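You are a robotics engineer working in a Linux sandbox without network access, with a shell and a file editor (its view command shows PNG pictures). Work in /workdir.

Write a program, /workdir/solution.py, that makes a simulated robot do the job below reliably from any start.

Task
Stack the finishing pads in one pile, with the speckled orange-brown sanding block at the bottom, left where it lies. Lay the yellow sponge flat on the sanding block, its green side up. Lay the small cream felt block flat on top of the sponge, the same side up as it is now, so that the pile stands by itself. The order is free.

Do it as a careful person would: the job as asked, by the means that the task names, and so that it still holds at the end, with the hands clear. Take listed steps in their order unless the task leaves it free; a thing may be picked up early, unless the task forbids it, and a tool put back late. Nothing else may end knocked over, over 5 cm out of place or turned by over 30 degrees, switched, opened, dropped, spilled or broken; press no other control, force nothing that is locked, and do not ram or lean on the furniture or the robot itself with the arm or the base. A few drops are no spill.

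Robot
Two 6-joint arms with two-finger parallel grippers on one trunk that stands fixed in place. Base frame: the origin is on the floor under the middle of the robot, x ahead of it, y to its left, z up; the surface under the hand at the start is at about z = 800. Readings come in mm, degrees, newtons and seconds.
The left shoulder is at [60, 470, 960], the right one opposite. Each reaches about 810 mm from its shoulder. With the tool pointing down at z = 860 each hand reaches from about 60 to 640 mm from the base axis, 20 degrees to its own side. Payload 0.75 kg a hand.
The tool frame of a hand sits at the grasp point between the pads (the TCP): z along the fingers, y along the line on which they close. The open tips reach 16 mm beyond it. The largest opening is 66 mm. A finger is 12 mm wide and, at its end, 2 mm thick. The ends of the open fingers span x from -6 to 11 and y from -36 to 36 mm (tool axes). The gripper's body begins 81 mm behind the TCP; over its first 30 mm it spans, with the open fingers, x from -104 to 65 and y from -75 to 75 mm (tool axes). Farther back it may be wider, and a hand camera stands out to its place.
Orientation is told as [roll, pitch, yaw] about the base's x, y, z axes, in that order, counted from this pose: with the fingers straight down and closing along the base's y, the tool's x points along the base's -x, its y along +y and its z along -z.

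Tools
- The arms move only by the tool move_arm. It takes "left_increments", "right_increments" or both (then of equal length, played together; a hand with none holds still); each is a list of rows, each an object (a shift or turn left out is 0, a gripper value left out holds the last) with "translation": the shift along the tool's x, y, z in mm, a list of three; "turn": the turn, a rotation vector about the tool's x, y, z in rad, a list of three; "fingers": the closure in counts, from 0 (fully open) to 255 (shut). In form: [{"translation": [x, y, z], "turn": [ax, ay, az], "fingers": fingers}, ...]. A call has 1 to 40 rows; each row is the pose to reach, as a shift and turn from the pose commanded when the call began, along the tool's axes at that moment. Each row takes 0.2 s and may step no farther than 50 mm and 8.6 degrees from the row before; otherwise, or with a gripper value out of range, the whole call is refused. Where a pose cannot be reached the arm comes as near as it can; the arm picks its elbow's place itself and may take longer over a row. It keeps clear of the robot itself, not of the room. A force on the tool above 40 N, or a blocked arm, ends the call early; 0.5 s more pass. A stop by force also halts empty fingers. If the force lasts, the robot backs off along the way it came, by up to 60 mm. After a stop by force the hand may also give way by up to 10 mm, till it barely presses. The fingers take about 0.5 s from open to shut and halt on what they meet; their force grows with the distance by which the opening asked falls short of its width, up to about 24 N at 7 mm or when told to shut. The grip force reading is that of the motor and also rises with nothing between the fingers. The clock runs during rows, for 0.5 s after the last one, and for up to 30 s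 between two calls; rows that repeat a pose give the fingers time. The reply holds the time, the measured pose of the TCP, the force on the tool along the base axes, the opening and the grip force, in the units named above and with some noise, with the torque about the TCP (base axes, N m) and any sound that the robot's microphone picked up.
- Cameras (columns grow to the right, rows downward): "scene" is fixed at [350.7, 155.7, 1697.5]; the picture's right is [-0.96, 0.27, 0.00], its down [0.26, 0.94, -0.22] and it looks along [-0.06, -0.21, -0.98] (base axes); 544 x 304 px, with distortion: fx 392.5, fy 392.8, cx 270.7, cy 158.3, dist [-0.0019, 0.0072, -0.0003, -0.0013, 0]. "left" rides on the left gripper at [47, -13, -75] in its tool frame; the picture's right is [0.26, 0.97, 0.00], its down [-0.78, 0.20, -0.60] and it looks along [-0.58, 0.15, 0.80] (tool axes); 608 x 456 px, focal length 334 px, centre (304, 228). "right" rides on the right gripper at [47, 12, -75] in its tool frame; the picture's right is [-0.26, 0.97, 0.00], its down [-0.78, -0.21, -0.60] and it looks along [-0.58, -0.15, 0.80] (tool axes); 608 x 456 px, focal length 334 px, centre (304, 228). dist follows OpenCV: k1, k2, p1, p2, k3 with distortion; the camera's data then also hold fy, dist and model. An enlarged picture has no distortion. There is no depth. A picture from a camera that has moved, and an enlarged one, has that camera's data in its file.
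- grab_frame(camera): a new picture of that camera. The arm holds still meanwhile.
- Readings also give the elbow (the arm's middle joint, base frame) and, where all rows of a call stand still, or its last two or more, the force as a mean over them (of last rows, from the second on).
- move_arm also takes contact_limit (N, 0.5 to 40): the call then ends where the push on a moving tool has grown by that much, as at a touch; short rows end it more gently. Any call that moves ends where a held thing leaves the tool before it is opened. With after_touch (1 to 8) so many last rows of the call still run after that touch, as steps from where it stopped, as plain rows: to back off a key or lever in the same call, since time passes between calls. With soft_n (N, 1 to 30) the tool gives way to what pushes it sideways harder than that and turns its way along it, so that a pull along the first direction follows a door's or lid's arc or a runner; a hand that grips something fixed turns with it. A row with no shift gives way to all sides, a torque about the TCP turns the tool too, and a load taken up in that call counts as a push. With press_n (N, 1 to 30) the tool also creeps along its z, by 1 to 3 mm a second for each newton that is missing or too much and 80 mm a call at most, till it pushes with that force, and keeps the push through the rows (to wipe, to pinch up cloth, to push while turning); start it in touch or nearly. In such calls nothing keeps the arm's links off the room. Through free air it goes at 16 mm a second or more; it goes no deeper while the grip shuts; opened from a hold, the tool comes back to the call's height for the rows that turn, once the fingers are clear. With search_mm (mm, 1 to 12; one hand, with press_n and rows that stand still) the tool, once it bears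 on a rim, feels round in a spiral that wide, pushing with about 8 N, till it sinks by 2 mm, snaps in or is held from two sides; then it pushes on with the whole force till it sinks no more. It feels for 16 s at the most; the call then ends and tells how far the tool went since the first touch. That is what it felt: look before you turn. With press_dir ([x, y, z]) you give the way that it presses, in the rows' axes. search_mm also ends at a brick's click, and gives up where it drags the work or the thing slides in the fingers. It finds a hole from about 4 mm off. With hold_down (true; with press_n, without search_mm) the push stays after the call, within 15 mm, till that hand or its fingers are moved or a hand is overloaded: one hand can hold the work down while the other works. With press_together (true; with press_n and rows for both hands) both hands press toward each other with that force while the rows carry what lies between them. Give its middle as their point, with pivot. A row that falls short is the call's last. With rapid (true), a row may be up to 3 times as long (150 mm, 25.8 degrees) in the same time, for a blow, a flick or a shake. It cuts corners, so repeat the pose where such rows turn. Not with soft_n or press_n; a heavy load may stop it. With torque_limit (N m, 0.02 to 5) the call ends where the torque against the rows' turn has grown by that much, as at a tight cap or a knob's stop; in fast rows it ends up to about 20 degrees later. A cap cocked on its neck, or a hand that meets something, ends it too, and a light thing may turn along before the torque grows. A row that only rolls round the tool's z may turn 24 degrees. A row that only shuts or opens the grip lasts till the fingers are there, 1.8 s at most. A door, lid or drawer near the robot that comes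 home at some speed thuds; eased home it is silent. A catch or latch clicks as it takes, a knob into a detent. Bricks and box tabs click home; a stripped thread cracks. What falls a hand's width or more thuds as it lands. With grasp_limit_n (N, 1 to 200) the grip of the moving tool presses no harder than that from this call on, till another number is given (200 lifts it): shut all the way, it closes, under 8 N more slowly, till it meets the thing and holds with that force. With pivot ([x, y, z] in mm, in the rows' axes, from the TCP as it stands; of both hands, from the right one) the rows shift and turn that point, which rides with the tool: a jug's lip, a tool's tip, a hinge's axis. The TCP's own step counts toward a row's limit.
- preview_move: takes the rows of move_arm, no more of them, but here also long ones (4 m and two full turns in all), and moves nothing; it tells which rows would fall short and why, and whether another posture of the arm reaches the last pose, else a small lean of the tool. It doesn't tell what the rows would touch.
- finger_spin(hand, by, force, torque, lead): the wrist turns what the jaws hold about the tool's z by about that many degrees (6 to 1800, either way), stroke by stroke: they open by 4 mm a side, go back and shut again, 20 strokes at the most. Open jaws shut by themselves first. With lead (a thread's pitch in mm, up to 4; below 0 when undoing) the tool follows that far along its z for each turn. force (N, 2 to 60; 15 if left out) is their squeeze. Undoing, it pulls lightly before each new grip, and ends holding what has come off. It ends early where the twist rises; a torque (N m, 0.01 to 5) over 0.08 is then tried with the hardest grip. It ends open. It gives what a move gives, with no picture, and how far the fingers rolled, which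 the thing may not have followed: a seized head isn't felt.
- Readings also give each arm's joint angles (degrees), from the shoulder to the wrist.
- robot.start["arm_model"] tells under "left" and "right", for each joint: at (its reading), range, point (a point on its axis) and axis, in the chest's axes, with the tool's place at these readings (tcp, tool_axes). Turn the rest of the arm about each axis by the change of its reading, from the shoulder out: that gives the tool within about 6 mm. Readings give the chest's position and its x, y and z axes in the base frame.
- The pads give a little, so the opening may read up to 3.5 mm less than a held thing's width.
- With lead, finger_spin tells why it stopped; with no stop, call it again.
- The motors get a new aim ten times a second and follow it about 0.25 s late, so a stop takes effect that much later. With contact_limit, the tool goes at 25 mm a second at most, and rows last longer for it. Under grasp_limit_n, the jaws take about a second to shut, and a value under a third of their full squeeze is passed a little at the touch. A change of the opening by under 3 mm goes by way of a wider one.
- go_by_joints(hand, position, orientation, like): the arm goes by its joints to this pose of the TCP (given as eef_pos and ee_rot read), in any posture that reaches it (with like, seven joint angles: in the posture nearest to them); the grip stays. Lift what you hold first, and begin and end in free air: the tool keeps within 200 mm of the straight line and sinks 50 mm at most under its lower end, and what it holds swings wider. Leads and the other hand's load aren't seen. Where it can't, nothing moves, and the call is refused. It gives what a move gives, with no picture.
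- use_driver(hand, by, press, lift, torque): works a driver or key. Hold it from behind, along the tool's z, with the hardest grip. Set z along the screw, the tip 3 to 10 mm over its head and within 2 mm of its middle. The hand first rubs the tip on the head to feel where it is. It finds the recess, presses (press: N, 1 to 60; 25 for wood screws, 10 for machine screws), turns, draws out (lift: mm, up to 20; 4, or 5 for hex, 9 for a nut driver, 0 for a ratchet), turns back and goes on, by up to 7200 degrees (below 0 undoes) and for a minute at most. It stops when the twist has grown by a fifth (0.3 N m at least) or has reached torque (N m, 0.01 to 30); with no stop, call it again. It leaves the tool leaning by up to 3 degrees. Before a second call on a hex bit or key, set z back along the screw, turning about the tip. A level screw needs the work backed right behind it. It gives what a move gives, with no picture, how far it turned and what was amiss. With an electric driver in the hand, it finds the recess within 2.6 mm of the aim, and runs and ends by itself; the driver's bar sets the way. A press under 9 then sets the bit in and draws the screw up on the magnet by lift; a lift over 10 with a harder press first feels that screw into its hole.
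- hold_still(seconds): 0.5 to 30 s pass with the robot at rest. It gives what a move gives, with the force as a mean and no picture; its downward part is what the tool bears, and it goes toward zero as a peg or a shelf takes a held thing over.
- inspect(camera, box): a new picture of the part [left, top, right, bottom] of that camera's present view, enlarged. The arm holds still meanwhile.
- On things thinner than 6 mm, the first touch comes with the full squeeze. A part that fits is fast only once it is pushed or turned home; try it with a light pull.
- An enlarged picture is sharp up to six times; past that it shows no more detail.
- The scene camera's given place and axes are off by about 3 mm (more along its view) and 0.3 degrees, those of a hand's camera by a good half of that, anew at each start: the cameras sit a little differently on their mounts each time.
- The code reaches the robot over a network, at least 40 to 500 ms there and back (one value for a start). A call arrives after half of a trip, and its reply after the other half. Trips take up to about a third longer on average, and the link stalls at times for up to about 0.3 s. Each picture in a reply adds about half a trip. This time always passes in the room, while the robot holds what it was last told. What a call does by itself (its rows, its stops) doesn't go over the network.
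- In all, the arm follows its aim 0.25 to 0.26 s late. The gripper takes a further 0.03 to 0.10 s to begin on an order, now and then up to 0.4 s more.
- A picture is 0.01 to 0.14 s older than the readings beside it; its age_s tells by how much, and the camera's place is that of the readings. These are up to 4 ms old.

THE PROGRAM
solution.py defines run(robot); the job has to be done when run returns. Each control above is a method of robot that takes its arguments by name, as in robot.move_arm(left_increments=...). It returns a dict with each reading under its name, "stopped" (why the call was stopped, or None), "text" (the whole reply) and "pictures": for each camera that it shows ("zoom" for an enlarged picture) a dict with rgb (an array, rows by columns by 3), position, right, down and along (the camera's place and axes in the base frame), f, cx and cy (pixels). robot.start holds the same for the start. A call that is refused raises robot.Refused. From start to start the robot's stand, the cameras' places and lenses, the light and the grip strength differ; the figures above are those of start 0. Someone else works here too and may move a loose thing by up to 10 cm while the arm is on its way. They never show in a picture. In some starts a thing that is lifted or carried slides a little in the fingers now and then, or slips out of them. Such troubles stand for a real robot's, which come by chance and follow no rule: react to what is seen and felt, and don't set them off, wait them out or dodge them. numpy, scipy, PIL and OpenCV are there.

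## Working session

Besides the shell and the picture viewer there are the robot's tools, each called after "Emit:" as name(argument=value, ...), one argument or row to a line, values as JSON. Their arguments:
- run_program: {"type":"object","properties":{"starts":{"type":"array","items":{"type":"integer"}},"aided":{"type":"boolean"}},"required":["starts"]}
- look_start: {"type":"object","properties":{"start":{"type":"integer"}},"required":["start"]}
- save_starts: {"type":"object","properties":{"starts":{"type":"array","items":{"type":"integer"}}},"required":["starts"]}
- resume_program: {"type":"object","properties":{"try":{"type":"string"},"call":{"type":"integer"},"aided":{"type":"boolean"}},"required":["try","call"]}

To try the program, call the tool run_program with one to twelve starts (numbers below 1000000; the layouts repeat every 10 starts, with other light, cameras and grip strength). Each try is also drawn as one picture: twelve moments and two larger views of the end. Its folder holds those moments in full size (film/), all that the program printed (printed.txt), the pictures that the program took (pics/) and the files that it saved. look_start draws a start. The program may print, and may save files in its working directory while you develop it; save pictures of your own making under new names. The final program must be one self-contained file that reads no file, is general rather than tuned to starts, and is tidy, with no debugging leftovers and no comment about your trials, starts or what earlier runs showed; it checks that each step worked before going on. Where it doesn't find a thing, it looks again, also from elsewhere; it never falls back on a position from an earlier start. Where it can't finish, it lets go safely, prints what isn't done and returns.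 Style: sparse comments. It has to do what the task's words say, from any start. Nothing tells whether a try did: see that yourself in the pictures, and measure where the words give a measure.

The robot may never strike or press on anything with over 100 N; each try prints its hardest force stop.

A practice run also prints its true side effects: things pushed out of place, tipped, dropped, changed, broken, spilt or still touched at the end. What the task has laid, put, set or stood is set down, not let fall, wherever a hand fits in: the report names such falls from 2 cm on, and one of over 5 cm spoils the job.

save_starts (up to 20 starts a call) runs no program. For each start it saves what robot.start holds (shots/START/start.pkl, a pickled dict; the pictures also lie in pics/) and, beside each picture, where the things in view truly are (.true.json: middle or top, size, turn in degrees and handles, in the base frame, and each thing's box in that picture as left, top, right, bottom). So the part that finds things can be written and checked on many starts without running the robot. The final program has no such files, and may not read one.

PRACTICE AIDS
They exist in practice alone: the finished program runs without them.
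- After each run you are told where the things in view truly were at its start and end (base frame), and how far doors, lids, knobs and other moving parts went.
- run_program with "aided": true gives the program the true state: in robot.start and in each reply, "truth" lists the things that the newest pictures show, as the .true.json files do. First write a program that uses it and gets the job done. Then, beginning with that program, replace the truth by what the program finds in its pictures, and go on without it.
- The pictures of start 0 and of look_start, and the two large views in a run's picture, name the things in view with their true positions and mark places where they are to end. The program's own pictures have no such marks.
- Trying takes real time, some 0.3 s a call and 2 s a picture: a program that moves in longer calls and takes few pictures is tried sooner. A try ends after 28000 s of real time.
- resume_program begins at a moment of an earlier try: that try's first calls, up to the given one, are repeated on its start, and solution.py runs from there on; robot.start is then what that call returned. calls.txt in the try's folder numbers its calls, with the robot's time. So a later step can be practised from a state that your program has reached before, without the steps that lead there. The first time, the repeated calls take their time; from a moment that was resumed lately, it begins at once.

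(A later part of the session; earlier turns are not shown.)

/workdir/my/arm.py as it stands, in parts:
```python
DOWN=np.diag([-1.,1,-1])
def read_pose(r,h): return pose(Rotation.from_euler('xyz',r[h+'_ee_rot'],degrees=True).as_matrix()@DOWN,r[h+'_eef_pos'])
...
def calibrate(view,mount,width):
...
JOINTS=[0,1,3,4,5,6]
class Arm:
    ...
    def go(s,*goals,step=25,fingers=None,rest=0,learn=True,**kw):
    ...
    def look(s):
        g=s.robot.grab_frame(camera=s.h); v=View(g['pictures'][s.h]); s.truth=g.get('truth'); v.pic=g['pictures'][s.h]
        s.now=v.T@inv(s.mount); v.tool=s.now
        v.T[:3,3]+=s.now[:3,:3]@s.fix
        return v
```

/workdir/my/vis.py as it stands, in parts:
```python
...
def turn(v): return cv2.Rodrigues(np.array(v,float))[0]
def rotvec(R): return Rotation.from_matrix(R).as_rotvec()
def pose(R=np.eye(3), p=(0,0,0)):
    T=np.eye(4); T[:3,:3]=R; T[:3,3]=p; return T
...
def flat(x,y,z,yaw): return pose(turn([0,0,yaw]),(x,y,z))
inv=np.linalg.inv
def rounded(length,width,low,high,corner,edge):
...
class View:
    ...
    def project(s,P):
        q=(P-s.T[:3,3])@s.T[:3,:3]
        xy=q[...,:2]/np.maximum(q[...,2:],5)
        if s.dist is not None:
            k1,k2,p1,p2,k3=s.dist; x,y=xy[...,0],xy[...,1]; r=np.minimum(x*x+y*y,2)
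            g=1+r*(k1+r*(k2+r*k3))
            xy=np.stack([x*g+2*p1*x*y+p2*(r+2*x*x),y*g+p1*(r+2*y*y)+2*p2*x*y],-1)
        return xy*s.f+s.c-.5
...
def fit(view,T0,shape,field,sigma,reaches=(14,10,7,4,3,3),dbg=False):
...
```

Emit:
run_program(
  starts=[2],
  aided=true,
)

```text
start 2: the program ran to its end; ended at 48 s after 56 calls; force stops 0; side effects: sponge tipped; sponge is still touched; sponge doesn't lie flat; picture: runs/005_start2/film.png
truly, at the start (base frame, mm): sponge middle [435.0, -230.0, 816.0]; sanding block middle [435.0, -50.0, 815.0], turned -90.0 degrees; hard felt polishing block middle [435.0, 130.0, 811.0], turned -90.0 degrees; battery pack middle [525.0, -456.0, 826.0], turned -90.0 degrees; pine scrap middle [590.0, -330.0, 809.0], turned -20.0 degrees; cordless driver middle [618.0, -460.0, 826.0], turned -90.0 degrees; driver trigger middle [624.0, -472.0, 826.0], slid to -0.0 (shut 0.0, open 8.0); right long clamp screw handle middle [656.0, -127.0, 852.0], turned to -0.0 degrees (shut -3024.0, open 1080.0); right long clamp clutch tab middle [700.0, -177.0, 853.0], turned to -0.0 degrees (shut 0.0, open 9.0); right long clamp sliding jaw middle [715.0, -192.0, 853.0], slid to 871.4 (shut 68.0, open 1000.0); left long clamp screw handle middle [651.0, 182.0, 852.0], turned to 0.0 degrees (shut -3888.0, open 216.0); near cross clamp sliding jaw middle [779.0, -228.0, 837.0], slid to 458.2 (shut 68.0, open 1000.0); left long clamp clutch tab middle [689.0, 217.0, 853.0], turned to -0.0 degrees (shut 0.0, open 9.0); near cross clamp clutch tab middle [795.0, -243.0, 837.0], turned to -0.0 degrees (shut 0.0, open 9.0); right long clamp swivel pad middle [762.0, -135.0, 852.0], slid to -0.0 (shut -21.0, open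 8.0); left long clamp sliding jaw middle [704.0, 234.0, 853.0], slid to 876.5 (shut 68.0, open 1000.0)
truly, at the end (base frame, mm): sponge middle [453.0, -270.0, 878.0]; sanding block middle [435.0, -50.0, 815.0], turned -90.0 degrees; hard felt polishing block middle [435.0, 130.0, 811.0], turned -90.0 degrees; pine scrap middle [590.0, -330.0, 809.0], turned -20.0 degrees; right long clamp screw handle middle [656.0, -127.0, 852.0], turned to -0.0 degrees (shut -3024.0, open 1080.0); right long clamp clutch tab middle [700.0, -177.0, 853.0], turned to -0.0 degrees (shut 0.0, open 9.0); right long clamp sliding jaw middle [715.0, -192.0, 853.0], slid to 871.4 (shut 68.0, open 1000.0); near cross clamp sliding jaw middle [779.0, -228.0, 837.0], slid to 458.2 (shut 68.0, open 1000.0); near cross clamp clutch tab middle [795.0, -243.0, 837.0], turned to -0.0 degrees (shut 0.0, open 9.0); right long clamp swivel pad middle [762.0, -135.0, 852.0], slid to -0.0 (shut -21.0, open 8.0); left long clamp screw handle middle [651.0, 182.0, 852.0], turned to 0.0 degrees (shut -3888.0, open 216.0); near cross clamp screw handle middle [836.0, -290.0, 837.0], turned to 0.0 degrees (shut -2131.0, open 1973.0); near cross clamp middle [799.0, -275.0, 837.0], turned -90.0 degrees; corner block middle [834.0, -122.0, 838.0], turned 0.0 degrees; left long clamp clutch tab middle [689.0, 217.0, 853.0], turned to -0.0 degrees (shut 0.0, open 9.0); near cross clamp swivel pad middle [836.0, -186.0, 837.0], slid to 0.0 (shut -15.0, open 14.0)
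truly, parts that move: driver trigger slides from 0 (shut) to 8 (open) mm: -0 at the start, -0 to -0 on the way, -0 at the end; right long clamp screw handle turns from -3024 (shut) to 1080 (open) degrees: -0 at the start, -0 to -0 on the way, -0 at the end; right long clamp clutch tab turns from 0 (shut) to 9 (open) degrees: -0 at the start, -0 to -0 on the way, -0 at the end; right long clamp sliding jaw slides from 68 (shut) to 1000 (open) mm: 871.4 at the start, 871.4 to 871.4 on the way, 871.4 at the end; left long clamp screw handle turns from -3888 (shut) to 216 (open) degrees: 0 at the start, 0 to 0 on the way, 0 at the end; near cross clamp sliding jaw slides from 68 (shut) to 1000 (open) mm: 458.2 at the start, 458.2 to 458.2 on the way, 458.2 at the end; left long clamp clutch tab turns from 0 (shut) to 9 (open) degrees: -0 at the start, -0 to -0 on the way, -0 at the end; near cross clamp clutch tab turns from 0 (shut) to 9 (open) degrees: -0 at the start, -0 to -0 on the way, -0 at the end
.0, -186.0, 829.0], [405.0, -275.0, 829.0]]
f0 miss [-2.1 -1.9 -2.3] tool in obj [ 0.4  0.1 11.4] [-1.5  0.4  0.9] 0.87 F [-11.6, -6.6, 1.9] 65.8 0.0 [438.0, -230.0, 817.0] 833.0
[[467.0, -275.0, 829.0], [469.0, -185.0, 829.0], [408.0, -184.0, 804.0], [407.0, -274.0, 804.0]]
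up miss [ 0.5 -1.5 -1.1] tool in obj [ 3.4  4.5 36.8] [-12.7   7.6   4.9] 0.9 F [0.2, 0.3, -8.2] 65.8 0.1 [432.0, -228.0, 841.0] 867.0
42 miss [-0.6 -0.8 -1.7] tool in obj [ 5.9  0.9 31.5] [-3.   9.6  7.6] 0.92 F [-14.0, -5.2, 0.6] 65.8 0.1 [436.0, -231.0, 855.0] 887.0
39 miss [-0.  -1.3 -0.2] tool in obj [ 5.   1.5 31.4] [-3.6  8.2  7.8] 0.88 F [15.7, 6.2, -3.5] 65.8 0.1 [438.0, -236.0, 862.0] 901.0
28 miss [-0.9  1.4 -0.7] tool in obj [ 4.4  1.3 31.4] [-3.3  5.9  7.8] 0.89 F [15.0, 3.0, -4.3] 65.8 0.0 [437.0, -236.0, 862.0] 903.0
10 miss [2.  0.5 1. ] tool in obj [-9.3  7.3 23.2] [-20.6   6.8   6.9] 0.36 F [2.1, -1.5, 4.8] 65.8 0.1 [432.0, -230.0, 843.0] 884.0
up miss [-1.2  1.8 -2.2] tool in obj [-3.5 28.9 70.9] [-20.8   7.    7.3] 0.0 F [-0.4, 1.2, -9.0] 65.8 0.1 [443.0, -250.0, 892.0] 934.0
42 miss [-1.3  1.1  0.8] tool in obj [ 4.   1.8 30.7] [-4.6  4.6  7.5] 0.89 F [-14.7, -0.6, 3.5] 65.8 0.0 [447.0, -233.0, 862.0] 907.0
39 miss [1.7 0.7 1.6] tool in obj [ 4.   1.8 30.5] [-4.7  4.3  7.5] 0.91 F [1.5, 1.1, 4.0] 65.8 0.1 [448.0, -241.0, 864.0] 908.0
28 miss [-0.6 -1.3  0.7] tool in obj [ 3.9  2.1 30.5] [-4.9  4.3  7.6] 0.9 F [3.1, -0.2, 5.3] 65.8 0.1 [447.0, -240.0, 860.0] 901.0
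10 miss [-2.2  0.1 -0.5] tool in obj [-1.7  3.3 29.6] [-7.9  4.5  7.5] 0.6 F [12.9, 0.0, -6.3] 65.8 0.1 [441.0, -226.0, 855.0] 895.0
up miss [-0.6 -1.   1.4] tool in obj [-0.1  5.2 79.6] [-7.6  4.2  7.9] 0.0 F [-1.4, 1.2, -8.3] 65.8 0.2 [461.0, -264.0, 877.0] 917.0
42 miss [-0.4 -0.6 -0. ] tool in obj [ 4.1  2.  30.5] [-5.   5.2  7.7] 0.92 F [2.2, -2.0, 4.0] 65.8 0.1 [445.0, -233.0, 865.0] 901.0
39 miss [-1.4  1.3 -1.3] tool in obj [ 4.4  1.9 30.5] [-4.7  5.6  7.8] 0.91 F [12.4, 2.0, -10.2] 65.8 0.0 [447.0, -243.0, 872.0] 907.0
28 miss [0.5 0.5 0.8] tool in obj [ 4.5  1.9 30.5] [-4.8  5.9  7.9] 0.89 F [12.4, 0.1, -10.0] 65.8 0.0 [445.0, -240.0, 875.0] 913.0
10 miss [1.  1.2 0.7] tool in obj [ 4.7  2.  30.4] [-4.9  6.   7.9] 0.91 F [11.5, -0.4, -10.6] 65.8 0.0 [440.0, -223.0, 873.0] 911.0
up miss [ 0.5 -1.8  1.8] tool in obj [ 8.8 -8.2 71.6] [-5.1  7.2  6.6] 0.33 F [-10.2, 1.3, 4.1] 65.8 0.1 [453.0, -270.0, 878.0] 916.0
[[-0.29, 0.22], [-1.58, 0.6], [-0.32, 0.6], [-0.74, -0.08], [-0.3, 0.07], [0.05, 0.19]]
```

```bash
cd /workdir; cat $(ls -d runs/*_start2 | tail -1)/printed.txt
```

```text
hover miss [0.9 0.8 1.6] tool in obj [-20.9   0.3  94.1] [ 0.4 -3.9 -0.2] 0.99 F [0.8, -0.1, 6.1] 66.0 0.0 [435.0, -230.0, 816.0] 832.0
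[-1.1  0.6  0. ] 0.9666666666666667
60 miss [ 0.6 -1.2  0.5] tool in obj [-11.9  -1.7  57.2] [-0.1  1.5 -0.2] 0.97 F [-11.4, -7.3, 3.0] 66.0 0.0 [435.0, -230.0, 816.0] 832.0
42 miss [-0.8 -0.  -0.7] tool in obj [-3.4 -1.3 41.8] [-0.   0.2 -0.1] 0.96 F [2.2, 0.2, 6.7] 66.0 0.2 [435.0, -230.0, 816.0] 832.0
39 miss [-0.5  0.2  0.9] tool in obj [-1.1 -0.1 38.1] [-0.2 -0.2  0.1] 0.98 F [2.4, 0.0, 6.0] 66.0 0.0 [435.0, -230.0, 816.0] 832.0
28 miss [ 0.1  1.2 -0.3] tool in obj [-0.1  0.4 28. ] [0.2 0.4 0.1] 0.92 F [-0.3, -0.7, 5.6] 66.0 0.1 [435.0, -230.0, 816.0] 832.0
10 miss [-0.1  0.4 -0.9] tool in obj [-1.  -0.7 10.1] [ 0.1  0.8 -0.1] 0.9 F [1.6, 2.3, 6.1] 66.0 0.0 [435.0, -230.0, 816.0] 832.0
f10 miss [ 0.1  0.1 -0. ] tool in obj [-0.9 -0.7  9.2] [-0.2  0.5 -0.3] 0.88 F [2.8, 2.0, 6.2] 66.0 0.1 [435.0, -230.0, 816.0] 832.0
[[465.0, -275.0, 803.0], [465.0, -185.0, 829.0], [405.0, -185.0, 803.0], [405.0, -275.0, 803.0]]
f20 miss [-0.1 -0.9 -0.8] tool in obj [-0.9  1.  10.2] [-0.6  2.3 -1.6] 0.75 F [-11.7, -5.6, 1.7] 59.6 2.0 [437.0, -230.0, 817.0] 833.0
[[467.0, -275.0, 830.0], [467.0, -185.0, 830.0], [407.0, -185.0, 830.0], [407.0, -275.0, 829.0]]
f30 miss [ 0.2 -0.3  0.5] tool in obj [-1.4  1.4 10.2] [-1.   2.9 -1.8] 0.65 F [14.9, 8.1, 0.2] 58.5 1.5 [437.0, -230.0, 816.0] 832.0
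[[467.0, -275.0, 829.0], [467.0, -185.0, 804.0], [406.0, -186.0, 829.0], [407.0, -275.0, 829.0]]
f45 miss [ 0.2 -1.4 -1.5] tool in obj [-1.1  2.3 12.8] [-1.4  5.5 -3.3] 0.54 F [-1.0, 0.6, -8.9] 53.4 4.7 [438.0, -231.0, 817.0] 833.0
[[467.0, -275.0, 830.0], [468.0, -186.0, 805.0], [408.0, -186.0, 830.0], [407.0, -275.0, 830.0]]
STOP stopped in row 3 (right hand): the held thing left the tool; the commanded pose is now the measured one
f60 miss [ 0.   0.3 -0.3] tool in obj [-1.4  1.6 12.5] [-0.9  5.  -2.5] 0.6 F [-7.1, -2.2, -0.3] 54.6 3.4 [436.0, -230.0, 816.0] 832.0
[[466.0, -275.0, 829.0], [467.0, -186.0, 829.0], [406.0, -186.0, 829.0], [405.0, -275.0, 829.0]]
f0 miss [-2.1 -1.9 -2.3] tool in obj [ 0.4  0.1 11.4] [-1.5  0.4  0.9] 0.87 F [-11.6, -6.6, 1.9] 65.8 0.0 [438.0, -230.0, 817.0] 833.0
[[467.0, -275.0, 829.0], [469.0, -185.0, 829.0], [408.0, -184.0, 804.0], [407.0, -274.0, 804.0]]
up miss [ 0.5 -1.5 -1.1] tool in obj [ 3.4  4.5 36.8] [-12.7   7.6   4.9] 0.9 F [0.2, 0.3, -8.2] 65.8 0.1 [432.0, -228.0, 841.0] 867.0
42 miss [-0.6 -0.8 -1.7] tool in obj [ 5.9  0.9 31.5] [-3.   9.6  7.6] 0.92 F [-14.0, -5.2, 0.6] 65.8 0.1 [436.0, -231.0, 855.0] 887.0
39 miss [-0.  -1.3 -0.2] tool in obj [ 5.   1.5 31.4] [-3.6  8.2  7.8] 0.88 F [15.7, 6.2, -3.5] 65.8 0.1 [438.0, -236.0, 862.0] 901.0
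28 miss [-0.9  1.4 -0.7] tool in obj [ 4.4  1.3 31.4] [-3.3  5.9  7.8] 0.89 F [15.0, 3.0, -4.3] 65.8 0.0 [437.0, -236.0, 862.0] 903.0
10 miss [2.  0.5 1. ] tool in obj [-9.3  7.3 23.2] [-20.6   6.8   6.9] 0.36 F [2.1, -1.5, 4.8] 65.8 0.1 [432.0, -230.0, 843.0] 884.0
up miss [-1.2  1.8 -2.2] tool in obj [-3.5 28.9 70.9] [-20.8   7.    7.3] 0.0 F [-0.4, 1.2, -9.0] 65.8 0.1 [443.0, -250.0, 892.0] 934.0
42 miss [-1.3  1.1  0.8] tool in obj [ 4.   1.8 30.7] [-4.6  4.6  7.5] 0.89 F [-14.7, -0.6, 3.5] 65.8 0.0 [447.0, -233.0, 862.0] 907.0
39 miss [1.7 0.7 1.6] tool in obj [ 4.   1.8 30.5] [-4.7  4.3  7.5] 0.91 F [1.5, 1.1, 4.0] 65.8 0.1 [448.0, -241.0, 864.0] 908.0
28 miss [-0.6 -1.3  0.7] tool in obj [ 3.9  2.1 30.5] [-4.9  4.3  7.6] 0.9 F [3.1, -0.2, 5.3] 65.8 0.1 [447.0, -240.0, 860.0] 901.0
10 miss [-2.2  0.1 -0.5] tool in obj [-1.7  3.3 29.6] [-7.9  4.5  7.5] 0.6 F [12.9, 0.0, -6.3] 65.8 0.1 [441.0, -226.0, 855.0] 895.0
up miss [-0.6 -1.   1.4] tool in obj [-0.1  5.2 79.6] [-7.6  4.2  7.9] 0.0 F [-1.4, 1.2, -8.3] 65.8 0.2 [461.0, -264.0, 877.0] 917.0
42 miss [-0.4 -0.6 -0. ] tool in obj [ 4.1  2.  30.5] [-5.   5.2  7.7] 0.92 F [2.2, -2.0, 4.0] 65.8 0.1 [445.0, -233.0, 865.0] 901.0
39 miss [-1.4  1.3 -1.3] tool in obj [ 4.4  1.9 30.5] [-4.7  5.6  7.8] 0.91 F [12.4, 2.0, -10.2] 65.8 0.0 [447.0, -243.0, 872.0] 907.0
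28 miss [0.5 0.5 0.8] tool in obj [ 4.5  1.9 30.5] [-4.8  5.9  7.9] 0.89 F [12.4, 0.1, -10.0] 65.8 0.0 [445.0, -240.0, 875.0] 913.0
10 miss [1.  1.2 0.7] tool in obj [ 4.7  2.  30.4] [-4.9  6.   7.9] 0.91 F [11.5, -0.4, -10.6] 65.8 0.0 [440.0, -223.0, 873.0] 911.0
up miss [ 0.5 -1.8  1.8] tool in obj [ 8.8 -8.2 71.6] [-5.1  7.2  6.6] 0.33 F [-10.2, 1.3, 4.1] 65.8 0.1 [453.0, -270.0, 878.0] 916.0
[[-0.29, 0.22], [-1.58, 0.6], [-0.32, 0.6], [-0.74, -0.08], [-0.3, 0.07], [0.05, 0.19]]
```

```bash
cd /workdir; python3 -c "
import pickle,numpy as np
from PIL import Image
L=pickle.load(open('runs/005_start2/log.pkl','rb'))
Image.fromarray(np.vstack([np.hstack([L[i]['rgb'][:380,60:560] for i in r]) for r in ((4,5,9),(11,12,14))])).save('my/a.png')
"
```

```text
(no output)
```

View /workdir/my/a.png

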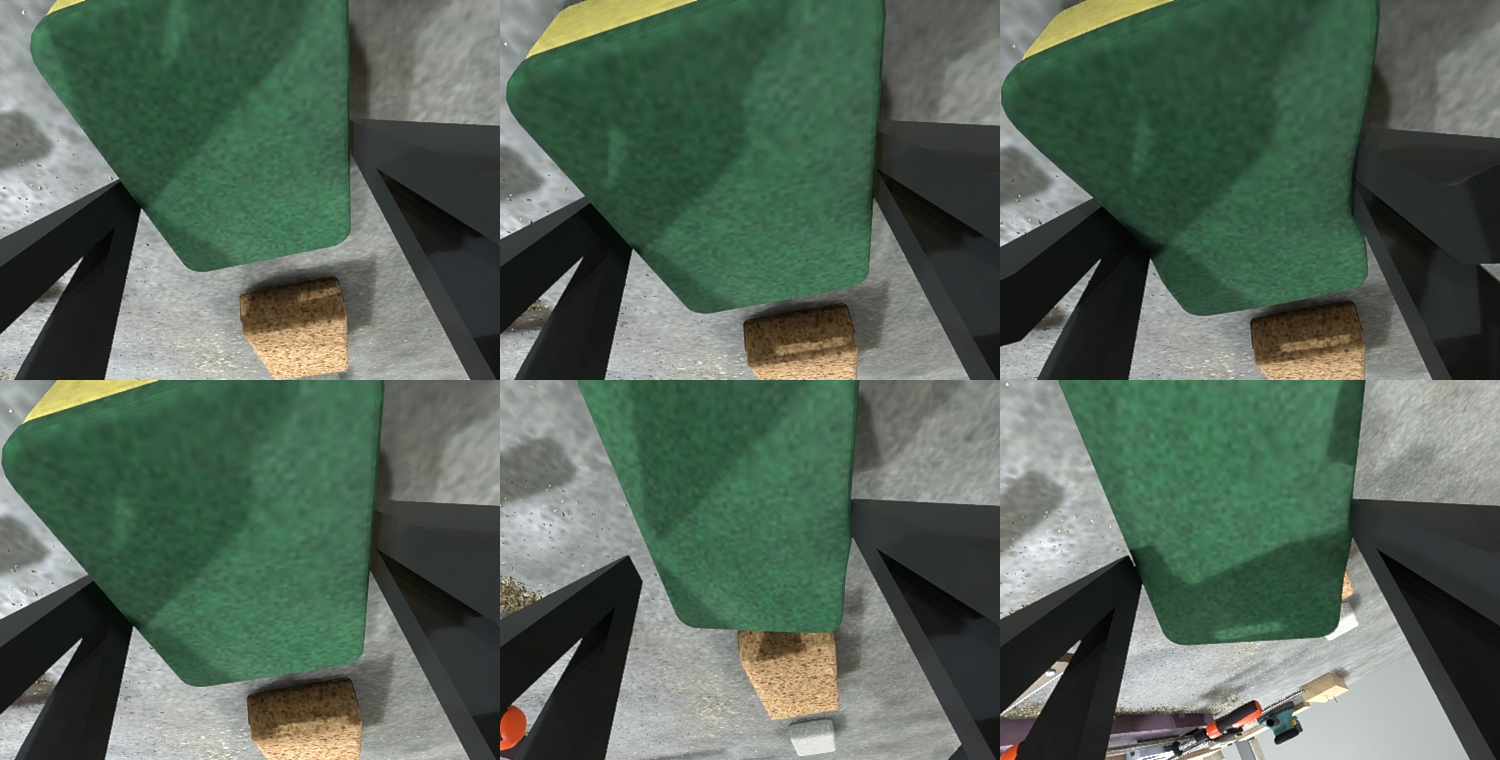

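```bash
cd /workdir; cat >> my/arm.py <<'EOF'
    def grip(s,f,n=3,**kw):
        r=s.robot.move_arm(**{s.h+'_increments':[dict(fingers=f)]*n},**kw); s.last=r; s.now=read_pose(r,s.h)
        if r['stopped']: print('STOP',r['stopped']); s.cmd=s.now.copy()
        return r
EOF
cat > my/exp1.py <<'EOF'
import pickle
def things(t): return {x['name']:x for x in (t if isinstance(t,list) else t['things'])}
def run(robot):
    np.set_printoptions(suppress=True,linewidth=200,precision=1)
    T=things(robot.start['truth']); pics=[]; out=open('out.txt','w')
    a=Arm(robot,'right'); c=np.array(T['sponge']['centre'])
    O=flat(*c,np.pi/2); S=rounded(96,66,10,16,7,2); t=None
    def G(x,y,z,lean=15): return pose(turn([0,np.radians(-lean),0])@DOWN,(x,y,z))
    def rep(tag,say=True):
        nonlocal O,t
        v=a.look(); pics.append((tag,v.pic))
        O,g,sn,rms=fit(v,O,S,'green',[10,10,10,.1,.1,.1],(30,24,18,14,10,7,4,3,3))
        rel=inv(O)@a.now; e=rotvec(rel[:3,:3]@G(0,0,0)[:3,:3].T); t=things(a.truth).get('sponge',{})
        if say: print(tag,rel[:3,3],np.degrees(e),'w',a.last['right_width'],a.last['right_grip_force'],[int(x) for x in t['centre']],t.get('top_z'),a.last['stopped'] or '',file=out,flush=True)
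        return v
    a.go(O@G(-20,0,90)); v=rep('hover',0); a.fix,ok=calibrate(v,a.mount,66)
    a.go(O@G(-10,0,60),step=10); rep('60',0)
    for f in (0,15,20,26,32):
        a.go(O@G(-3,0,44),step=10); rep('44',0)
        a.go(O@G(-2,0,38),step=10); rep('38',0)
        O0=O
        a.go(O0@G(0,0,10),step=4,learn=False); rep('in')
        if f:
            a.grip(f); rep(f'f{f}')
            a.go(O0@G(0,0,35),step=6); rep('lift')
            a.go(O0@G(0,0,10),step=5,learn=False)
            a.grip(0); rep('open')
        a.go(O0@G(-10,0,60),step=6); rep('  UP')
        if t['centre'][2]>820: break
    pickle.dump(pics,open('log.pkl','wb'))
EOF
cat my/vis.py my/arm.py my/exp1.py > solution.py
```

```text
(no output)
```

Emit:
run_program(
  starts=[2,1],
  aided=true,
)

```text
start 2: the program ran to its end; ended at 13 s after 12 calls; force stops 0; side effects: sponge is still touched; picture: runs/006_start2/film.png
truly, at the start (base frame, mm): sponge middle [435.0, -230.0, 816.0]; sanding block middle [435.0, -50.0, 815.0], turned -90.0 degrees; hard felt polishing block middle [435.0, 130.0, 811.0], turned -90.0 degrees; battery pack middle [525.0, -456.0, 826.0], turned -90.0 degrees; pine scrap middle [590.0, -330.0, 809.0], turned -20.0 degrees; cordless driver middle [618.0, -460.0, 826.0], turned -90.0 degrees; driver trigger middle [624.0, -472.0, 826.0], slid to -0.0 (shut 0.0, open 8.0); right long clamp screw handle middle [656.0, -127.0, 852.0], turned to -0.0 degrees (shut -3024.0, open 1080.0); right long clamp clutch tab middle [700.0, -177.0, 853.0], turned to -0.0 degrees (shut 0.0, open 9.0); right long clamp sliding jaw middle [715.0, -192.0, 853.0], slid to 871.4 (shut 68.0, open 1000.0); left long clamp screw handle middle [651.0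, 182.0, 852.0], turned to 0.0 degrees (shut -3888.0, open 216.0); near cross clamp sliding jaw middle [779.0, -228.0, 837.0], slid to 458.2 (shut 68.0, open 1000.0); left long clamp clutch tab middle [689.0, 217.0, 853.0], turned to -0.0 degrees (shut 0.0, open 9.0); near cross clamp clutch tab middle [795.0, -243.0, 837.0], turned to -0.0 degrees (shut 0.0, open 9.0); right long clamp swivel pad middle [762.0, -135.0, 852.0], slid to -0.0 (shut -21.0, open 8.0); left long clamp sliding jaw middle [704.0, 234.0, 853.0], slid to 876.5 (shut 68.0, open 1000.0)
truly, at the end (base frame, mm): sponge middle [435.0, -235.0, 858.0]; sanding block middle [435.0, -50.0, 815.0], turned -90.0 degrees; hard felt polishing block middle [435.0, 130.0, 811.0], turned -90.0 degrees; pine scrap middle [590.0, -330.0, 809.0], turned -20.0 degrees; right long clamp screw handle middle [656.0, -127.0, 852.0], turned to -0.0 degrees (shut -3024.0, open 1080.0); right long clamp clutch tab middle [700.0, -177.0, 853.0], turned to -0.0 degrees (shut 0.0, open 9.0); right long clamp sliding jaw middle [715.0, -192.0, 853.0], slid to 871.4 (shut 68.0, open 1000.0); right long clamp swivel pad middle [762.0, -135.0, 852.0], slid to -0.0 (shut -21.0, open 8.0); near cross clamp sliding jaw middle [779.0, -228.0, 837.0], slid to 458.2 (shut 68.0, open 1000.0); left long clamp screw handle middle [651.0, 182.0, 852.0], turned to 0.0 degrees (shut -3888.0, open 216.0); near cross clamp clutch tab middle [795.0, -243.0, 837.0], turned to -0.0 degrees (shut 0.0, open 9.0); near cross clamp middle [799.0, -275.0, 837.0], turned -90.0 degrees; left long clamp clutch tab middle [689.0, 217.0, 853.0], turned to -0.0 degrees (shut 0.0, open 9.0); corner block middle [834.0, -122.0, 838.0], turned 0.0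 degrees; near cross clamp swivel pad middle [836.0, -186.0, 837.0], slid to 0.0 (shut -15.0, open 14.0); near cross clamp screw handle middle [836.0, -290.0, 837.0], turned to 0.0 degrees (shut -2131.0, open 1973.0)
truly, parts that move: driver trigger slides from 0 (shut) to 8 (open) mm: -0 at the start, -0 to -0 on the way, -0 at the end; right long clamp screw handle turns from -3024 (shut) to 1080 (open) degrees: -0 at the start, -0 to -0 on the way, -0 at the end; right long clamp clutch tab turns from 0 (shut) to 9 (open) degrees: -0 at the start, -0 to -0 on the way, -0 at the end; right long clamp sliding jaw slides from 68 (shut) to 1000 (open) mm: 871.4 at the start, 871.4 to 871.4 on the way, 871.4 at the end; left long clamp screw handle turns from -3888 (shut) to 216 (open) degrees: 0 at the start, 0 to 0 on the way, 0 at the end; near cross clamp sliding jaw slides from 68 (shut) to 1000 (open) mm: 458.2 at the start, 458.2 to 458.2 on the way, 458.2 at the end; left long clamp clutch tab turns from 0 (shut) to 9 (open) degrees: -0 at the start, -0 to -0 on the way, -0 at the end; near cross clamp clutch tab turns from 0 (shut) to 9 (open) degrees: -0 at the start, -0 to -0 on the way, -0 at the end

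start 1: the program ran to its end; ended at 40 s after 42 calls; force stops 0; side effects: sponge is still touched; sponge doesn't lie flat; picture: runs/006_start1/film.png
truly, at the start (base frame, mm): sponge middle [485.0, -230.0, 816.0]; sanding block middle [485.0, -50.0, 815.0], turned -90.0 degrees; hard felt polishing block middle [485.0, 130.0, 811.0], turned -90.0 degrees; battery pack middle [575.0, -456.0, 826.0], turned -90.0 degrees; pine scrap middle [640.0, -330.0, 809.0], turned -20.0 degrees; left long clamp screw handle middle [701.0, 182.0, 852.0], turned to 0.0 degrees (shut -3888.0, open 216.0); right long clamp screw handle middle [706.0, -127.0, 852.0], turned to -0.0 degrees (shut -3024.0, open 1080.0); left long clamp clutch tab middle [739.0, 217.0, 853.0], turned to -0.0 degrees (shut 0.0, open 9.0)
truly, at the end (base frame, mm): sponge middle [486.0, -242.0, 871.0]; sanding block middle [485.0, -50.0, 815.0], turned -90.0 degrees; hard felt polishing block middle [485.0, 130.0, 811.0], turned -90.0 degrees; pine scrap middle [640.0, -330.0, 809.0], turned -20.0 degrees; battery pack middle [575.0, -456.0, 826.0], turned -90.0 degrees; right long clamp screw handle middle [706.0, -127.0, 852.0], turned to -0.0 degrees (shut -3024.0, open 1080.0); right long clamp clutch tab middle [750.0, -177.0, 853.0], turned to -0.0 degrees (shut 0.0, open 9.0); right long clamp sliding jaw middle [765.0, -192.0, 853.0], slid to 871.4 (shut 68.0, open 1000.0); cordless driver middle [668.0, -460.0, 826.0], turned -90.0 degrees; driver trigger middle [674.0, -472.0, 826.0], slid to -0.0 (shut 0.0, open 8.0); right long clamp swivel pad middle [812.0, -135.0, 852.0], slid to -0.0 (shut -21.0, open 8.0); near cross clamp sliding jaw middle [829.0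, -228.0, 837.0], slid to 458.2 (shut 68.0, open 1000.0); near cross clamp clutch tab middle [845.0, -243.0, 837.0], turned to -0.0 degrees (shut 0.0, open 9.0); near cross clamp middle [849.0, -275.0, 837.0], turned -90.0 degrees; driver chuck middle [715.0, -541.0, 826.0], turned to 0.0 degrees (shut 0.0, open 360.0); corner block middle [884.0, -122.0, 838.0], turned 0.0 degrees
truly, parts that move: left long clamp screw handle turns from -3888 (shut) to 216 (open) degrees: 0 at the start, 0 to 0 on the way, 0 at the end; right long clamp screw handle turns from -3024 (shut) to 1080 (open) degrees: -0 at the start, -0 to -0 on the way, -0 at the end; left long clamp clutch tab turns from 0 (shut) to 9 (open) degrees: -0 at the start, -0 to -0 on the way, -0 at the end; right long clamp clutch tab turns from 0 (shut) to 9 (open) degrees: -0 at the start, -0 to -0 on the way, -0 at the end; right long clamp sliding jaw slides from 68 (shut) to 1000 (open) mm: 871.4 at the start, 871.4 to 871.4 on the way, 871.4 at the end; driver trigger slides from 0 (shut) to 8 (open) mm: -0 at the start, -0 to -0 on the way, -0 at the end; right long clamp swivel pad slides from -21 (shut) to 8 (open) mm: -0 at the start, -0 to -0 on the way, -0 at the end; near cross clamp sliding jaw slides from 68 (shut) to 1000 (open) mm: 458.2 at the start, 458.2 to 458.2 on the way, 458.2 at the end
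```

```bash
cd /workdir; tail -n 40 runs/006_*/out.txt
```

```text
==> runs/006_start1/out.txt <==
in [ 1.4 -1.   9.7] [0.2 0.9 0.3] w 66.1 0.1 [485, -230, 816] 832.0 
  UP [-9.8  0.4 55.7] [0.1 0.7 0.7] w 66.1 0.2 [485, -230, 816] 832.0 
in [-0.2  0.4  9.4] [-0.1  0.7 -1.2] w 66.1 0.1 [486, -230, 816] 832.0 
f15 [-0.1  0.4  8.7] [-0.1  0.7 -1.2] w 62.4 0.5 [485, -230, 816] 832.0 
lift [-0.6 -1.3 14.4] [-0.6 -1.8 -1.7] w 62.4 1.0 [486, -229, 841] 857.0 
open [ 4.   5.9 -6.3] [-0.5 -1.1 -1.5] w 65.9 0.1 [487, -230, 816] 832.0 
  UP [-9.5 -0.1 61.3] [-0.5 -0.  -0.9] w 65.9 0.0 [486, -230, 816] 832.0 
in [-0.1 -4.2  9.7] [12.8  2.4 -1.5] w 65.9 0.0 [482, -229, 821] 846.0 
f20 [-0.2  0.5 11.2] [13.   7.1 -5.9] w 59.4 2.1 [482, -229, 821] 847.0 
lift [ 0.7 -7.3 12.2] [33.  -1.7  0.6] w 61.0 1.0 [485, -231, 837] 869.0 
open [ 3.5 -0.1  3. ] [19.8 -0.5  0.6] w 66.2 0.4 [488, -231, 824] 848.0 
  UP [-5.2  4.4 40.7] [18.9 -0.2 -0.7] w 66.2 0.1 [486, -242, 871] 897.0 

==> runs/006_start2/out.txt <==
in [-1.  -1.8 11.1] [ 0.4 -0.1 -0.1] w 66.0 0.1 [435, -230, 816] 833.0 
  UP [-8.3 -4.9 40.7] [-1.9  2.1 -3.2] w 66.0 0.0 [435, -235, 858] 874.0 
```

```bash
cd /workdir; cat > my/exp1.py <<'EOF'
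import pickle
def things(t): return {x['name']:x for x in (t if isinstance(t,list) else t['things'])}
def run(robot):
    np.set_printoptions(suppress=True,linewidth=200,precision=1)
    T=things(robot.start['truth']); pics=[]; out=open('out.txt','w')
    a=Arm(robot,'right'); c=np.array(T['sponge']['centre'])
    O=flat(*c,np.pi/2); S=rounded(96,66,10,16,7,2)
    def G(x,y,z,roll=0,side=1,lean=15):
        # (x,y,z): where the lowest corner of finger `side` is, y from the sponge's side
        R=turn([np.radians(-side*roll),0,0])@turn([0,np.radians(-lean),0])@DOWN
        return pose(R,np.array([x-3,side*(33+y),z])-R@[8.4,side*33,15.4])
    def tr():
        t=things(a.last['truth'])['sponge']; C=np.array(t['corners']); return '%d,%d,%d/%d'%(*t['centre'],t['top_z'])
    def see(tag):
        nonlocal O
        v=a.look(); pics.append((tag,v.pic))
        O,g,sn,rms=fit(v,O,S,'green',[10,10,10,.1,.1,.1],(30,24,18,14,10,7,4,3,3))
        rel=inv(O)@a.now; e=rotvec(rel[:3,:3]@G(0,0,0)[:3,:3].T)
        return v,'y%.1f z%.1f r%.1f yaw%.1f g%.2f'%(rel[1,3],rel[2,3],*np.degrees(e[[0,2]]),g)
    a.go(O@G(-20,0,75)); v,_=see('hover'); a.fix,ok=calibrate(v,a.mount,66)
    a.go(O@G(-10,0,45),step=10); see('60')
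    for k in range(8):
        s=1 if k%2==0 else -1; L=[f'{k}']
        a.go(O@G(-3,4,26,10,s),step=10); see('pre')
        O0=O
        a.go(O0@G(0,4,8.5,10,s),step=4); L+=['A',tr(),see('A')[1]]; O0=O
        a.go(O0@G(0,-2,8.5,10,s),step=1.5,learn=False); L+=['push',tr()]
        a.go(*[O0@G(0,-2-2*f,8.5-f,10*(1-f),s) for f in np.linspace(.12,1,8)],O0@G(0,-4,-2,0,s),step=2,learn=False); L+=['in',tr(),see('in')[1]]
        here=a.now.copy(); up=pose(p=25*O0[:3,2])
        a.grip(15); L+=['w',a.last['right_width'],a.last['right_grip_force']]
        a.go(up@here,step=6); L+=['lift',tr()]
        a.go(here,step=5,learn=False)
        a.grip(0); L+=['open',tr()]
        a.go(up@a.now,step=3); a.go(O0@G(-10,0,45),step=10); L+=['UP',tr()]
        print(*L,file=out,flush=True)
        see('up')
        if things(a.last['truth'])['sponge']['centre'][2]>820: break
    pickle.dump(pics,open('log.pkl','wb'))
EOF
cat my/vis.py my/arm.py my/exp1.py > solution.py
```

```text
(no output)
```

Emit:
run_program(
  starts=[2,1],
  aided=true,
)

```text
start 2: the program ran to its end; ended at 64 s after 46 calls; force stops 0; side effects: sponge is still touched; sponge doesn't lie flat; picture: runs/007_start2/film.png
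truly, at the start (base frame, mm): sponge middle [435.0, -230.0, 816.0]; sanding block middle [435.0, -50.0, 815.0], turned -90.0 degrees; hard felt polishing block middle [435.0, 130.0, 811.0], turned -90.0 degrees; battery pack middle [525.0, -456.0, 826.0], turned -90.0 degrees; pine scrap middle [590.0, -330.0, 809.0], turned -20.0 degrees; cordless driver middle [618.0, -460.0, 826.0], turned -90.0 degrees; driver trigger middle [624.0, -472.0, 826.0], slid to -0.0 (shut 0.0, open 8.0); right long clamp screw handle middle [656.0, -127.0, 852.0], turned to -0.0 degrees (shut -3024.0, open 1080.0); right long clamp clutch tab middle [700.0, -177.0, 853.0], turned to -0.0 degrees (shut 0.0, open 9.0); right long clamp sliding jaw middle [715.0, -192.0, 853.0], slid to 871.4 (shut 68.0, open 1000.0); left long clamp screw handle middle [651.0, 182.0, 852.0], turned to 0.0 degrees (shut -3888.0, open 216.0); near cross clamp sliding jaw middle [779.0, -228.0, 837.0], slid to 458.2 (shut 68.0, open 1000.0); left long clamp clutch tab middle [689.0, 217.0, 853.0], turned to -0.0 degrees (shut 0.0, open 9.0); near cross clamp clutch tab middle [795.0, -243.0, 837.0], turned to -0.0 degrees (shut 0.0, open 9.0); right long clamp swivel pad middle [762.0, -135.0, 852.0], slid to -0.0 (shut -21.0, open 8.0); left long clamp sliding jaw middle [704.0, 234.0, 853.0], slid to 876.5 (shut 68.0, open 1000.0)
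truly, at the end (base frame, mm): sponge middle [448.0, -236.0, 839.0]; sanding block middle [435.0, -50.0, 815.0], turned -90.0 degrees; hard felt polishing block middle [435.0, 130.0, 811.0], turned -90.0 degrees; pine scrap middle [590.0, -330.0, 809.0], turned -20.0 degrees; right long clamp screw handle middle [656.0, -127.0, 852.0], turned to -0.0 degrees (shut -3024.0, open 1080.0); right long clamp clutch tab middle [700.0, -177.0, 853.0], turned to -0.0 degrees (shut 0.0, open 9.0); right long clamp sliding jaw middle [715.0, -192.0, 853.0], slid to 871.4 (shut 68.0, open 1000.0); right long clamp swivel pad middle [762.0, -135.0, 852.0], slid to -0.0 (shut -21.0, open 8.0); near cross clamp sliding jaw middle [779.0, -228.0, 837.0], slid to 458.2 (shut 68.0, open 1000.0); left long clamp screw handle middle [651.0, 182.0, 852.0], turned to 0.0 degrees (shut -3888.0, open 216.0); near cross clamp clutch tab middle [795.0, -243.0, 837.0], turned to -0.0 degrees (shut 0.0, open 9.0); near cross clamp middle [799.0, -275.0, 837.0], turned -90.0 degrees; corner block middle [834.0, -122.0, 838.0], turned 0.0 degrees; left long clamp clutch tab middle [689.0, 217.0, 853.0], turned to -0.0 degrees (shut 0.0, open 9.0); near cross clamp swivel pad middle [836.0, -186.0, 837.0], slid to 0.0 (shut -15.0, open 14.0); near cross clamp screw handle middle [836.0, -290.0, 837.0], turned to 0.0 degrees (shut -2131.0, open 1973.0)
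truly, parts that move: driver trigger slides from 0 (shut) to 8 (open) mm: -0 at the start, -0 to -0 on the way, -0 at the end; right long clamp screw handle turns from -3024 (shut) to 1080 (open) degrees: -0 at the start, -0 to -0 on the way, -0 at the end; right long clamp clutch tab turns from 0 (shut) to 9 (open) degrees: -0 at the start, -0 to -0 on the way, -0 at the end; right long clamp sliding jaw slides from 68 (shut) to 1000 (open) mm: 871.4 at the start, 871.4 to 871.4 on the way, 871.4 at the end; left long clamp screw handle turns from -3888 (shut) to 216 (open) degrees: 0 at the start, 0 to 0 on the way, 0 at the end; near cross clamp sliding jaw slides from 68 (shut) to 1000 (open) mm: 458.2 at the start, 458.2 to 458.2 on the way, 458.2 at the end; left long clamp clutch tab turns from 0 (shut) to 9 (open) degrees: -0 at the start, -0 to -0 on the way, -0 at the end; near cross clamp clutch tab turns from 0 (shut) to 9 (open) degrees: -0 at the start, -0 to -0 on the way, -0 at the end

start 1: the program ran to its end; ended at 143 s after 102 calls; force stops 0; side effects: sponge is still touched; picture: runs/007_start1/film.png
truly, at the start (base frame, mm): sponge middle [485.0, -230.0, 816.0]; sanding block middle [485.0, -50.0, 815.0], turned -90.0 degrees; hard felt polishing block middle [485.0, 130.0, 811.0], turned -90.0 degrees; battery pack middle [575.0, -456.0, 826.0], turned -90.0 degrees; pine scrap middle [640.0, -330.0, 809.0], turned -20.0 degrees; left long clamp screw handle middle [701.0, 182.0, 852.0], turned to 0.0 degrees (shut -3888.0, open 216.0); right long clamp screw handle middle [706.0, -127.0, 852.0], turned to -0.0 degrees (shut -3024.0, open 1080.0); left long clamp clutch tab middle [739.0, 217.0, 853.0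], turned to -0.0 degrees (shut 0.0, open 9.0)
truly, at the end (base frame, mm): sponge middle [485.0, -238.0, 847.0]; sanding block middle [485.0, -50.0, 815.0], turned -90.0 degrees; hard felt polishing block middle [485.0, 130.0, 811.0], turned -90.0 degrees; pine scrap middle [640.0, -330.0, 809.0], turned -20.0 degrees; battery pack middle [575.0, -456.0, 826.0], turned -90.0 degrees; right long clamp screw handle middle [706.0, -127.0, 852.0], turned to -0.0 degrees (shut -3024.0, open 1080.0); right long clamp clutch tab middle [750.0, -177.0, 853.0], turned to -0.0 degrees (shut 0.0, open 9.0); right long clamp sliding jaw middle [765.0, -192.0, 853.0], slid to 871.4 (shut 68.0, open 1000.0); cordless driver middle [668.0, -460.0, 826.0], turned -90.0 degrees; driver trigger middle [674.0, -472.0, 826.0], slid to -0.0 (shut 0.0, open 8.0); right long clamp swivel pad middle [812.0, -135.0, 852.0], slid to -0.0 (shut -21.0, open 8.0); near cross clamp sliding jaw middle [829.0, -228.0, 837.0], slid to 458.2 (shut 68.0, open 1000.0); near cross clamp clutch tab middle [845.0, -243.0, 837.0], turned to -0.0 degrees (shut 0.0, open 9.0); near cross clamp middle [849.0, -275.0, 837.0], turned -90.0 degrees; driver chuck middle [715.0, -541.0, 826.0], turned to 0.0 degrees (shut 0.0, open 360.0); corner block middle [884.0, -122.0, 838.0], turned 0.0 degrees
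truly, parts that move: left long clamp screw handle turns from -3888 (shut) to 216 (open) degrees: 0 at the start, 0 to 0 on the way, 0 at the end; right long clamp screw handle turns from -3024 (shut) to 1080 (open) degrees: -0 at the start, -0 to -0 on the way, -0 at the end; left long clamp clutch tab turns from 0 (shut) to 9 (open) degrees: -0 at the start, -0 to -0 on the way, -0 at the end; right long clamp clutch tab turns from 0 (shut) to 9 (open) degrees: -0 at the start, -0 to -0 on the way, -0 at the end; right long clamp sliding jaw slides from 68 (shut) to 1000 (open) mm: 871.4 at the start, 871.4 to 871.4 on the way, 871.4 at the end; driver trigger slides from 0 (shut) to 8 (open) mm: -0 at the start, -0 to -0 on the way, -0 at the end; right long clamp swivel pad slides from -21 (shut) to 8 (open) mm: -0 at the start, -0 to -0 on the way, -0 at the end; near cross clamp sliding jaw slides from 68 (shut) to 1000 (open) mm: 458.2 at the start, 458.2 to 458.2 on the way, 458.2 at the end
```

```bash
cd /workdir; tail -n 40 runs/007_*/out.txt
```

```text
==> runs/007_start1/out.txt <==
0 A 485,-230,816/832 y7.5 z30.2 r-10.6 yaw0.1 g0.98 push 486,-230,816/832 in 489,-230,816/832 y-1.2 z14.4 r0.1 yaw0.5 g0.87 w 62.3 1.3 lift 491,-230,839/855 open 490,-229,816/832 UP 483,-229,816/832
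1 A 483,-229,816/832 y-9.1 z29.5 r9.9 yaw0.0 g0.90 push 483,-229,816/832 in 481,-229,816/832 y1.3 z14.6 r-0.7 yaw-0.2 g0.91 w 62.2 1.1 lift 481,-228,841/857 open 479,-228,816/832 UP 479,-228,816/832
2 A 479,-228,816/832 y8.2 z31.3 r-10.5 yaw0.4 g0.98 push 480,-228,816/832 in 483,-229,816/832 y-0.9 z14.2 r0.3 yaw-0.1 g0.88 w 62.2 0.8 lift 484,-229,839/856 open 485,-228,816/832 UP 484,-228,816/832
3 A 484,-228,816/832 y-9.7 z30.2 r10.2 yaw-0.3 g0.89 push 483,-228,818/835 in 480,-228,821/845 y-0.6 z17.4 r11.0 yaw-5.9 g0.59 w 62.2 1.2 lift 483,-227,824/847 open 480,-227,820/842 UP 483,-227,816/832
4 A 483,-227,816/832 y7.8 z29.5 r-10.5 yaw-0.2 g0.98 push 484,-227,816/832 in 486,-227,816/832 y-1.6 z16.0 r0.3 yaw0.2 g0.74 w 62.1 0.9 lift 488,-228,839/855 open 489,-226,816/832 UP 488,-227,816/832
5 A 488,-227,816/832 y-10.1 z30.2 r10.0 yaw-0.1 g0.88 push 488,-227,816/832 in 486,-227,816/832 y1.4 z15.4 r-0.4 yaw-1.0 g0.97 w 62.3 1.4 lift 485,-226,840/856 open 485,-227,816/832 UP 485,-227,816/832
6 A 485,-227,816/832 y6.9 z31.8 r-10.3 yaw0.1 g1.00 push 486,-227,816/832 in 488,-228,816/832 y-1.3 z13.1 r0.4 yaw0.0 g0.86 w 62.2 1.1 lift 489,-227,838/855 open 492,-228,816/832 UP 485,-238,848/866

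==> runs/007_start2/out.txt <==
0 A 435,-230,816/832 y6.8 z30.1 r-10.4 yaw-0.0 g0.96 push 437,-230,816/832 in 439,-229,816/832 y-1.5 z16.3 r0.2 yaw2.7 g0.73 w 62.5 0.9 lift 441,-227,841/858 open 442,-230,816/832 UP 441,-230,816/832
1 A 441,-230,816/832 y-8.8 z27.8 r10.6 yaw-0.3 g0.86 push 440,-231,816/832 in 436,-231,820/844 y-3.4 z14.0 r12.6 yaw-1.6 g0.63 w 62.4 1.3 lift 442,-229,824/848 open 439,-230,821/845 UP 442,-230,816/832
2 A 442,-230,816/832 y7.2 z28.5 r-10.5 yaw0.1 g0.95 push 442,-230,816/832 in 444,-230,816/832 y-2.4 z16.4 r0.6 yaw1.6 g0.72 w 62.0 0.8 lift 446,-229,838/855 open 447,-228,816/832 UP 447,-237,840/865
```

```bash
cd /workdir; python3 -c "
import pickle,numpy as np
from PIL import Image
A=pickle.load(open('runs/007_start1/log.pkl','rb')); B=pickle.load(open('runs/007_start2/log.pkl','rb'))
print([ (i,t) for i,(t,_) in enumerate(A)][-8:], len(B))
f=lambda p:p[1]['rgb'][:340,60:560]
Image.fromarray(np.vstack([np.hstack([f(A[-3]),f(A[-2]),f(A[-1])]),np.hstack([f(B[8]),f(B[-2]),f(B[-1])])])).save('my/a.png')
"
```

```text
[(22, 'pre'), (23, 'A'), (24, 'in'), (25, 'up'), (26, 'pre'), (27, 'A'), (28, 'in'), (29, 'up')] 14
```

View /workdir/my/a.png

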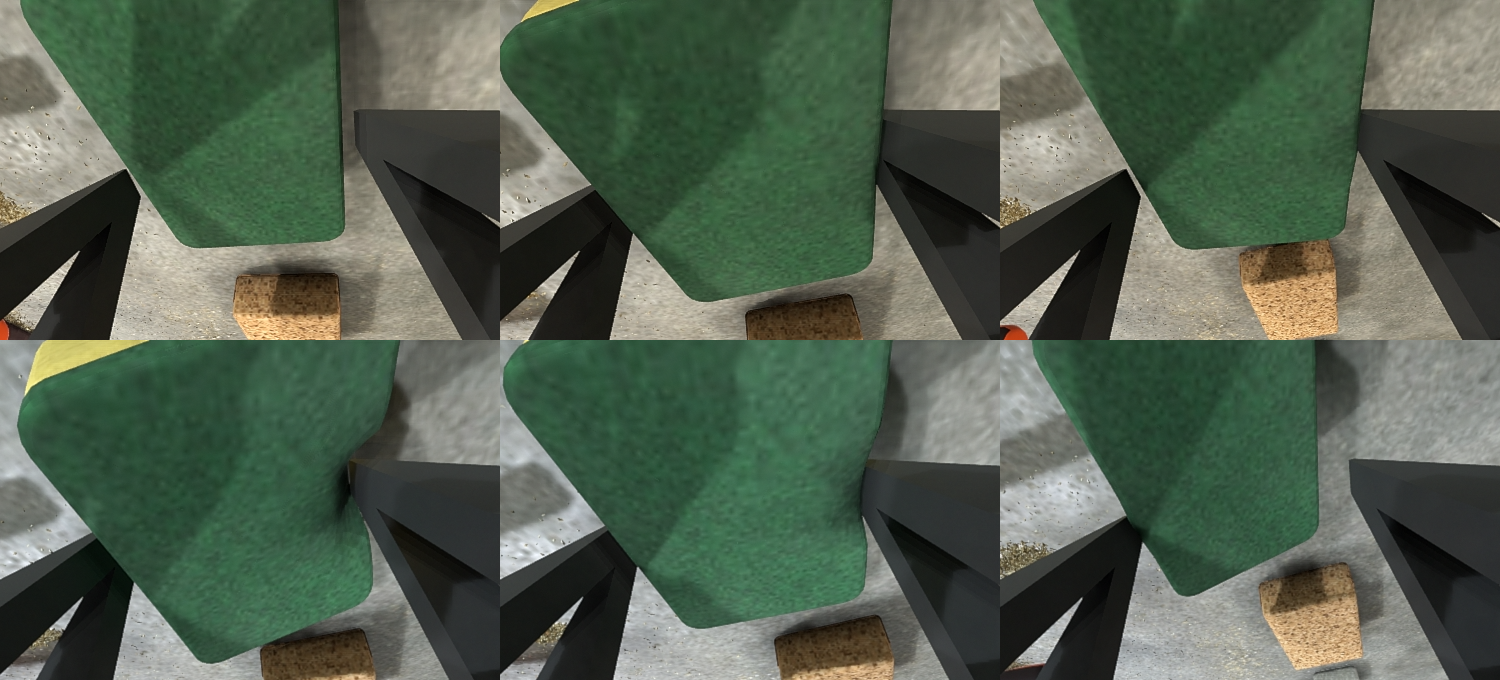

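```bash
cd /workdir; cat > my/exp1.py <<'EOF'
import pickle
def things(t): return {x['name']:x for x in (t if isinstance(t,list) else t['things'])}
def run(robot):
    np.set_printoptions(suppress=True,linewidth=200,precision=1)
    class W:
        start=pickle.load(open('/workdir/shots/2/start.pkl','rb'))
        def __getattr__(s,k): return getattr(robot,k)
    a=Arm(W(),'right'); b=Arm(W(),'left'); r=robot.hold_still(seconds=.5)
    a.now=read_pose(r,'right'); a.q=np.radians(r['right_joint angles'])[JOINTS]; a.cmd=pose(p=(0,0,8))@a.now
    pics=[]
    b.go(flat(435,60,915,-np.pi/2)@pose(turn([0,np.radians(-40),0])@DOWN),step=30)
    v=b.look(); pics.append(v.pic); u=v.project(np.array([445.,-236,850]))
    pics.append(robot.inspect(camera='left',box=[int(u[0]-60),int(u[1]-45),int(u[0]+60),int(u[1]+45)])['pictures']['zoom'])
    v=a.look(); pics.append(v.pic)
    pics.append(robot.inspect(camera='right',box=[130,140,270,245])['pictures']['zoom'])
    print(things(a.truth)['sponge'],a.now)
    pickle.dump(pics,open('log.pkl','wb'))
EOF
cat my/vis.py my/arm.py my/exp1.py > solution.py; tail -3 runs/007_start2/calls.txt
```

```text
44 62.2 s move_arm
45 63.4 s move_arm
46 63.5 s grab_frame
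```

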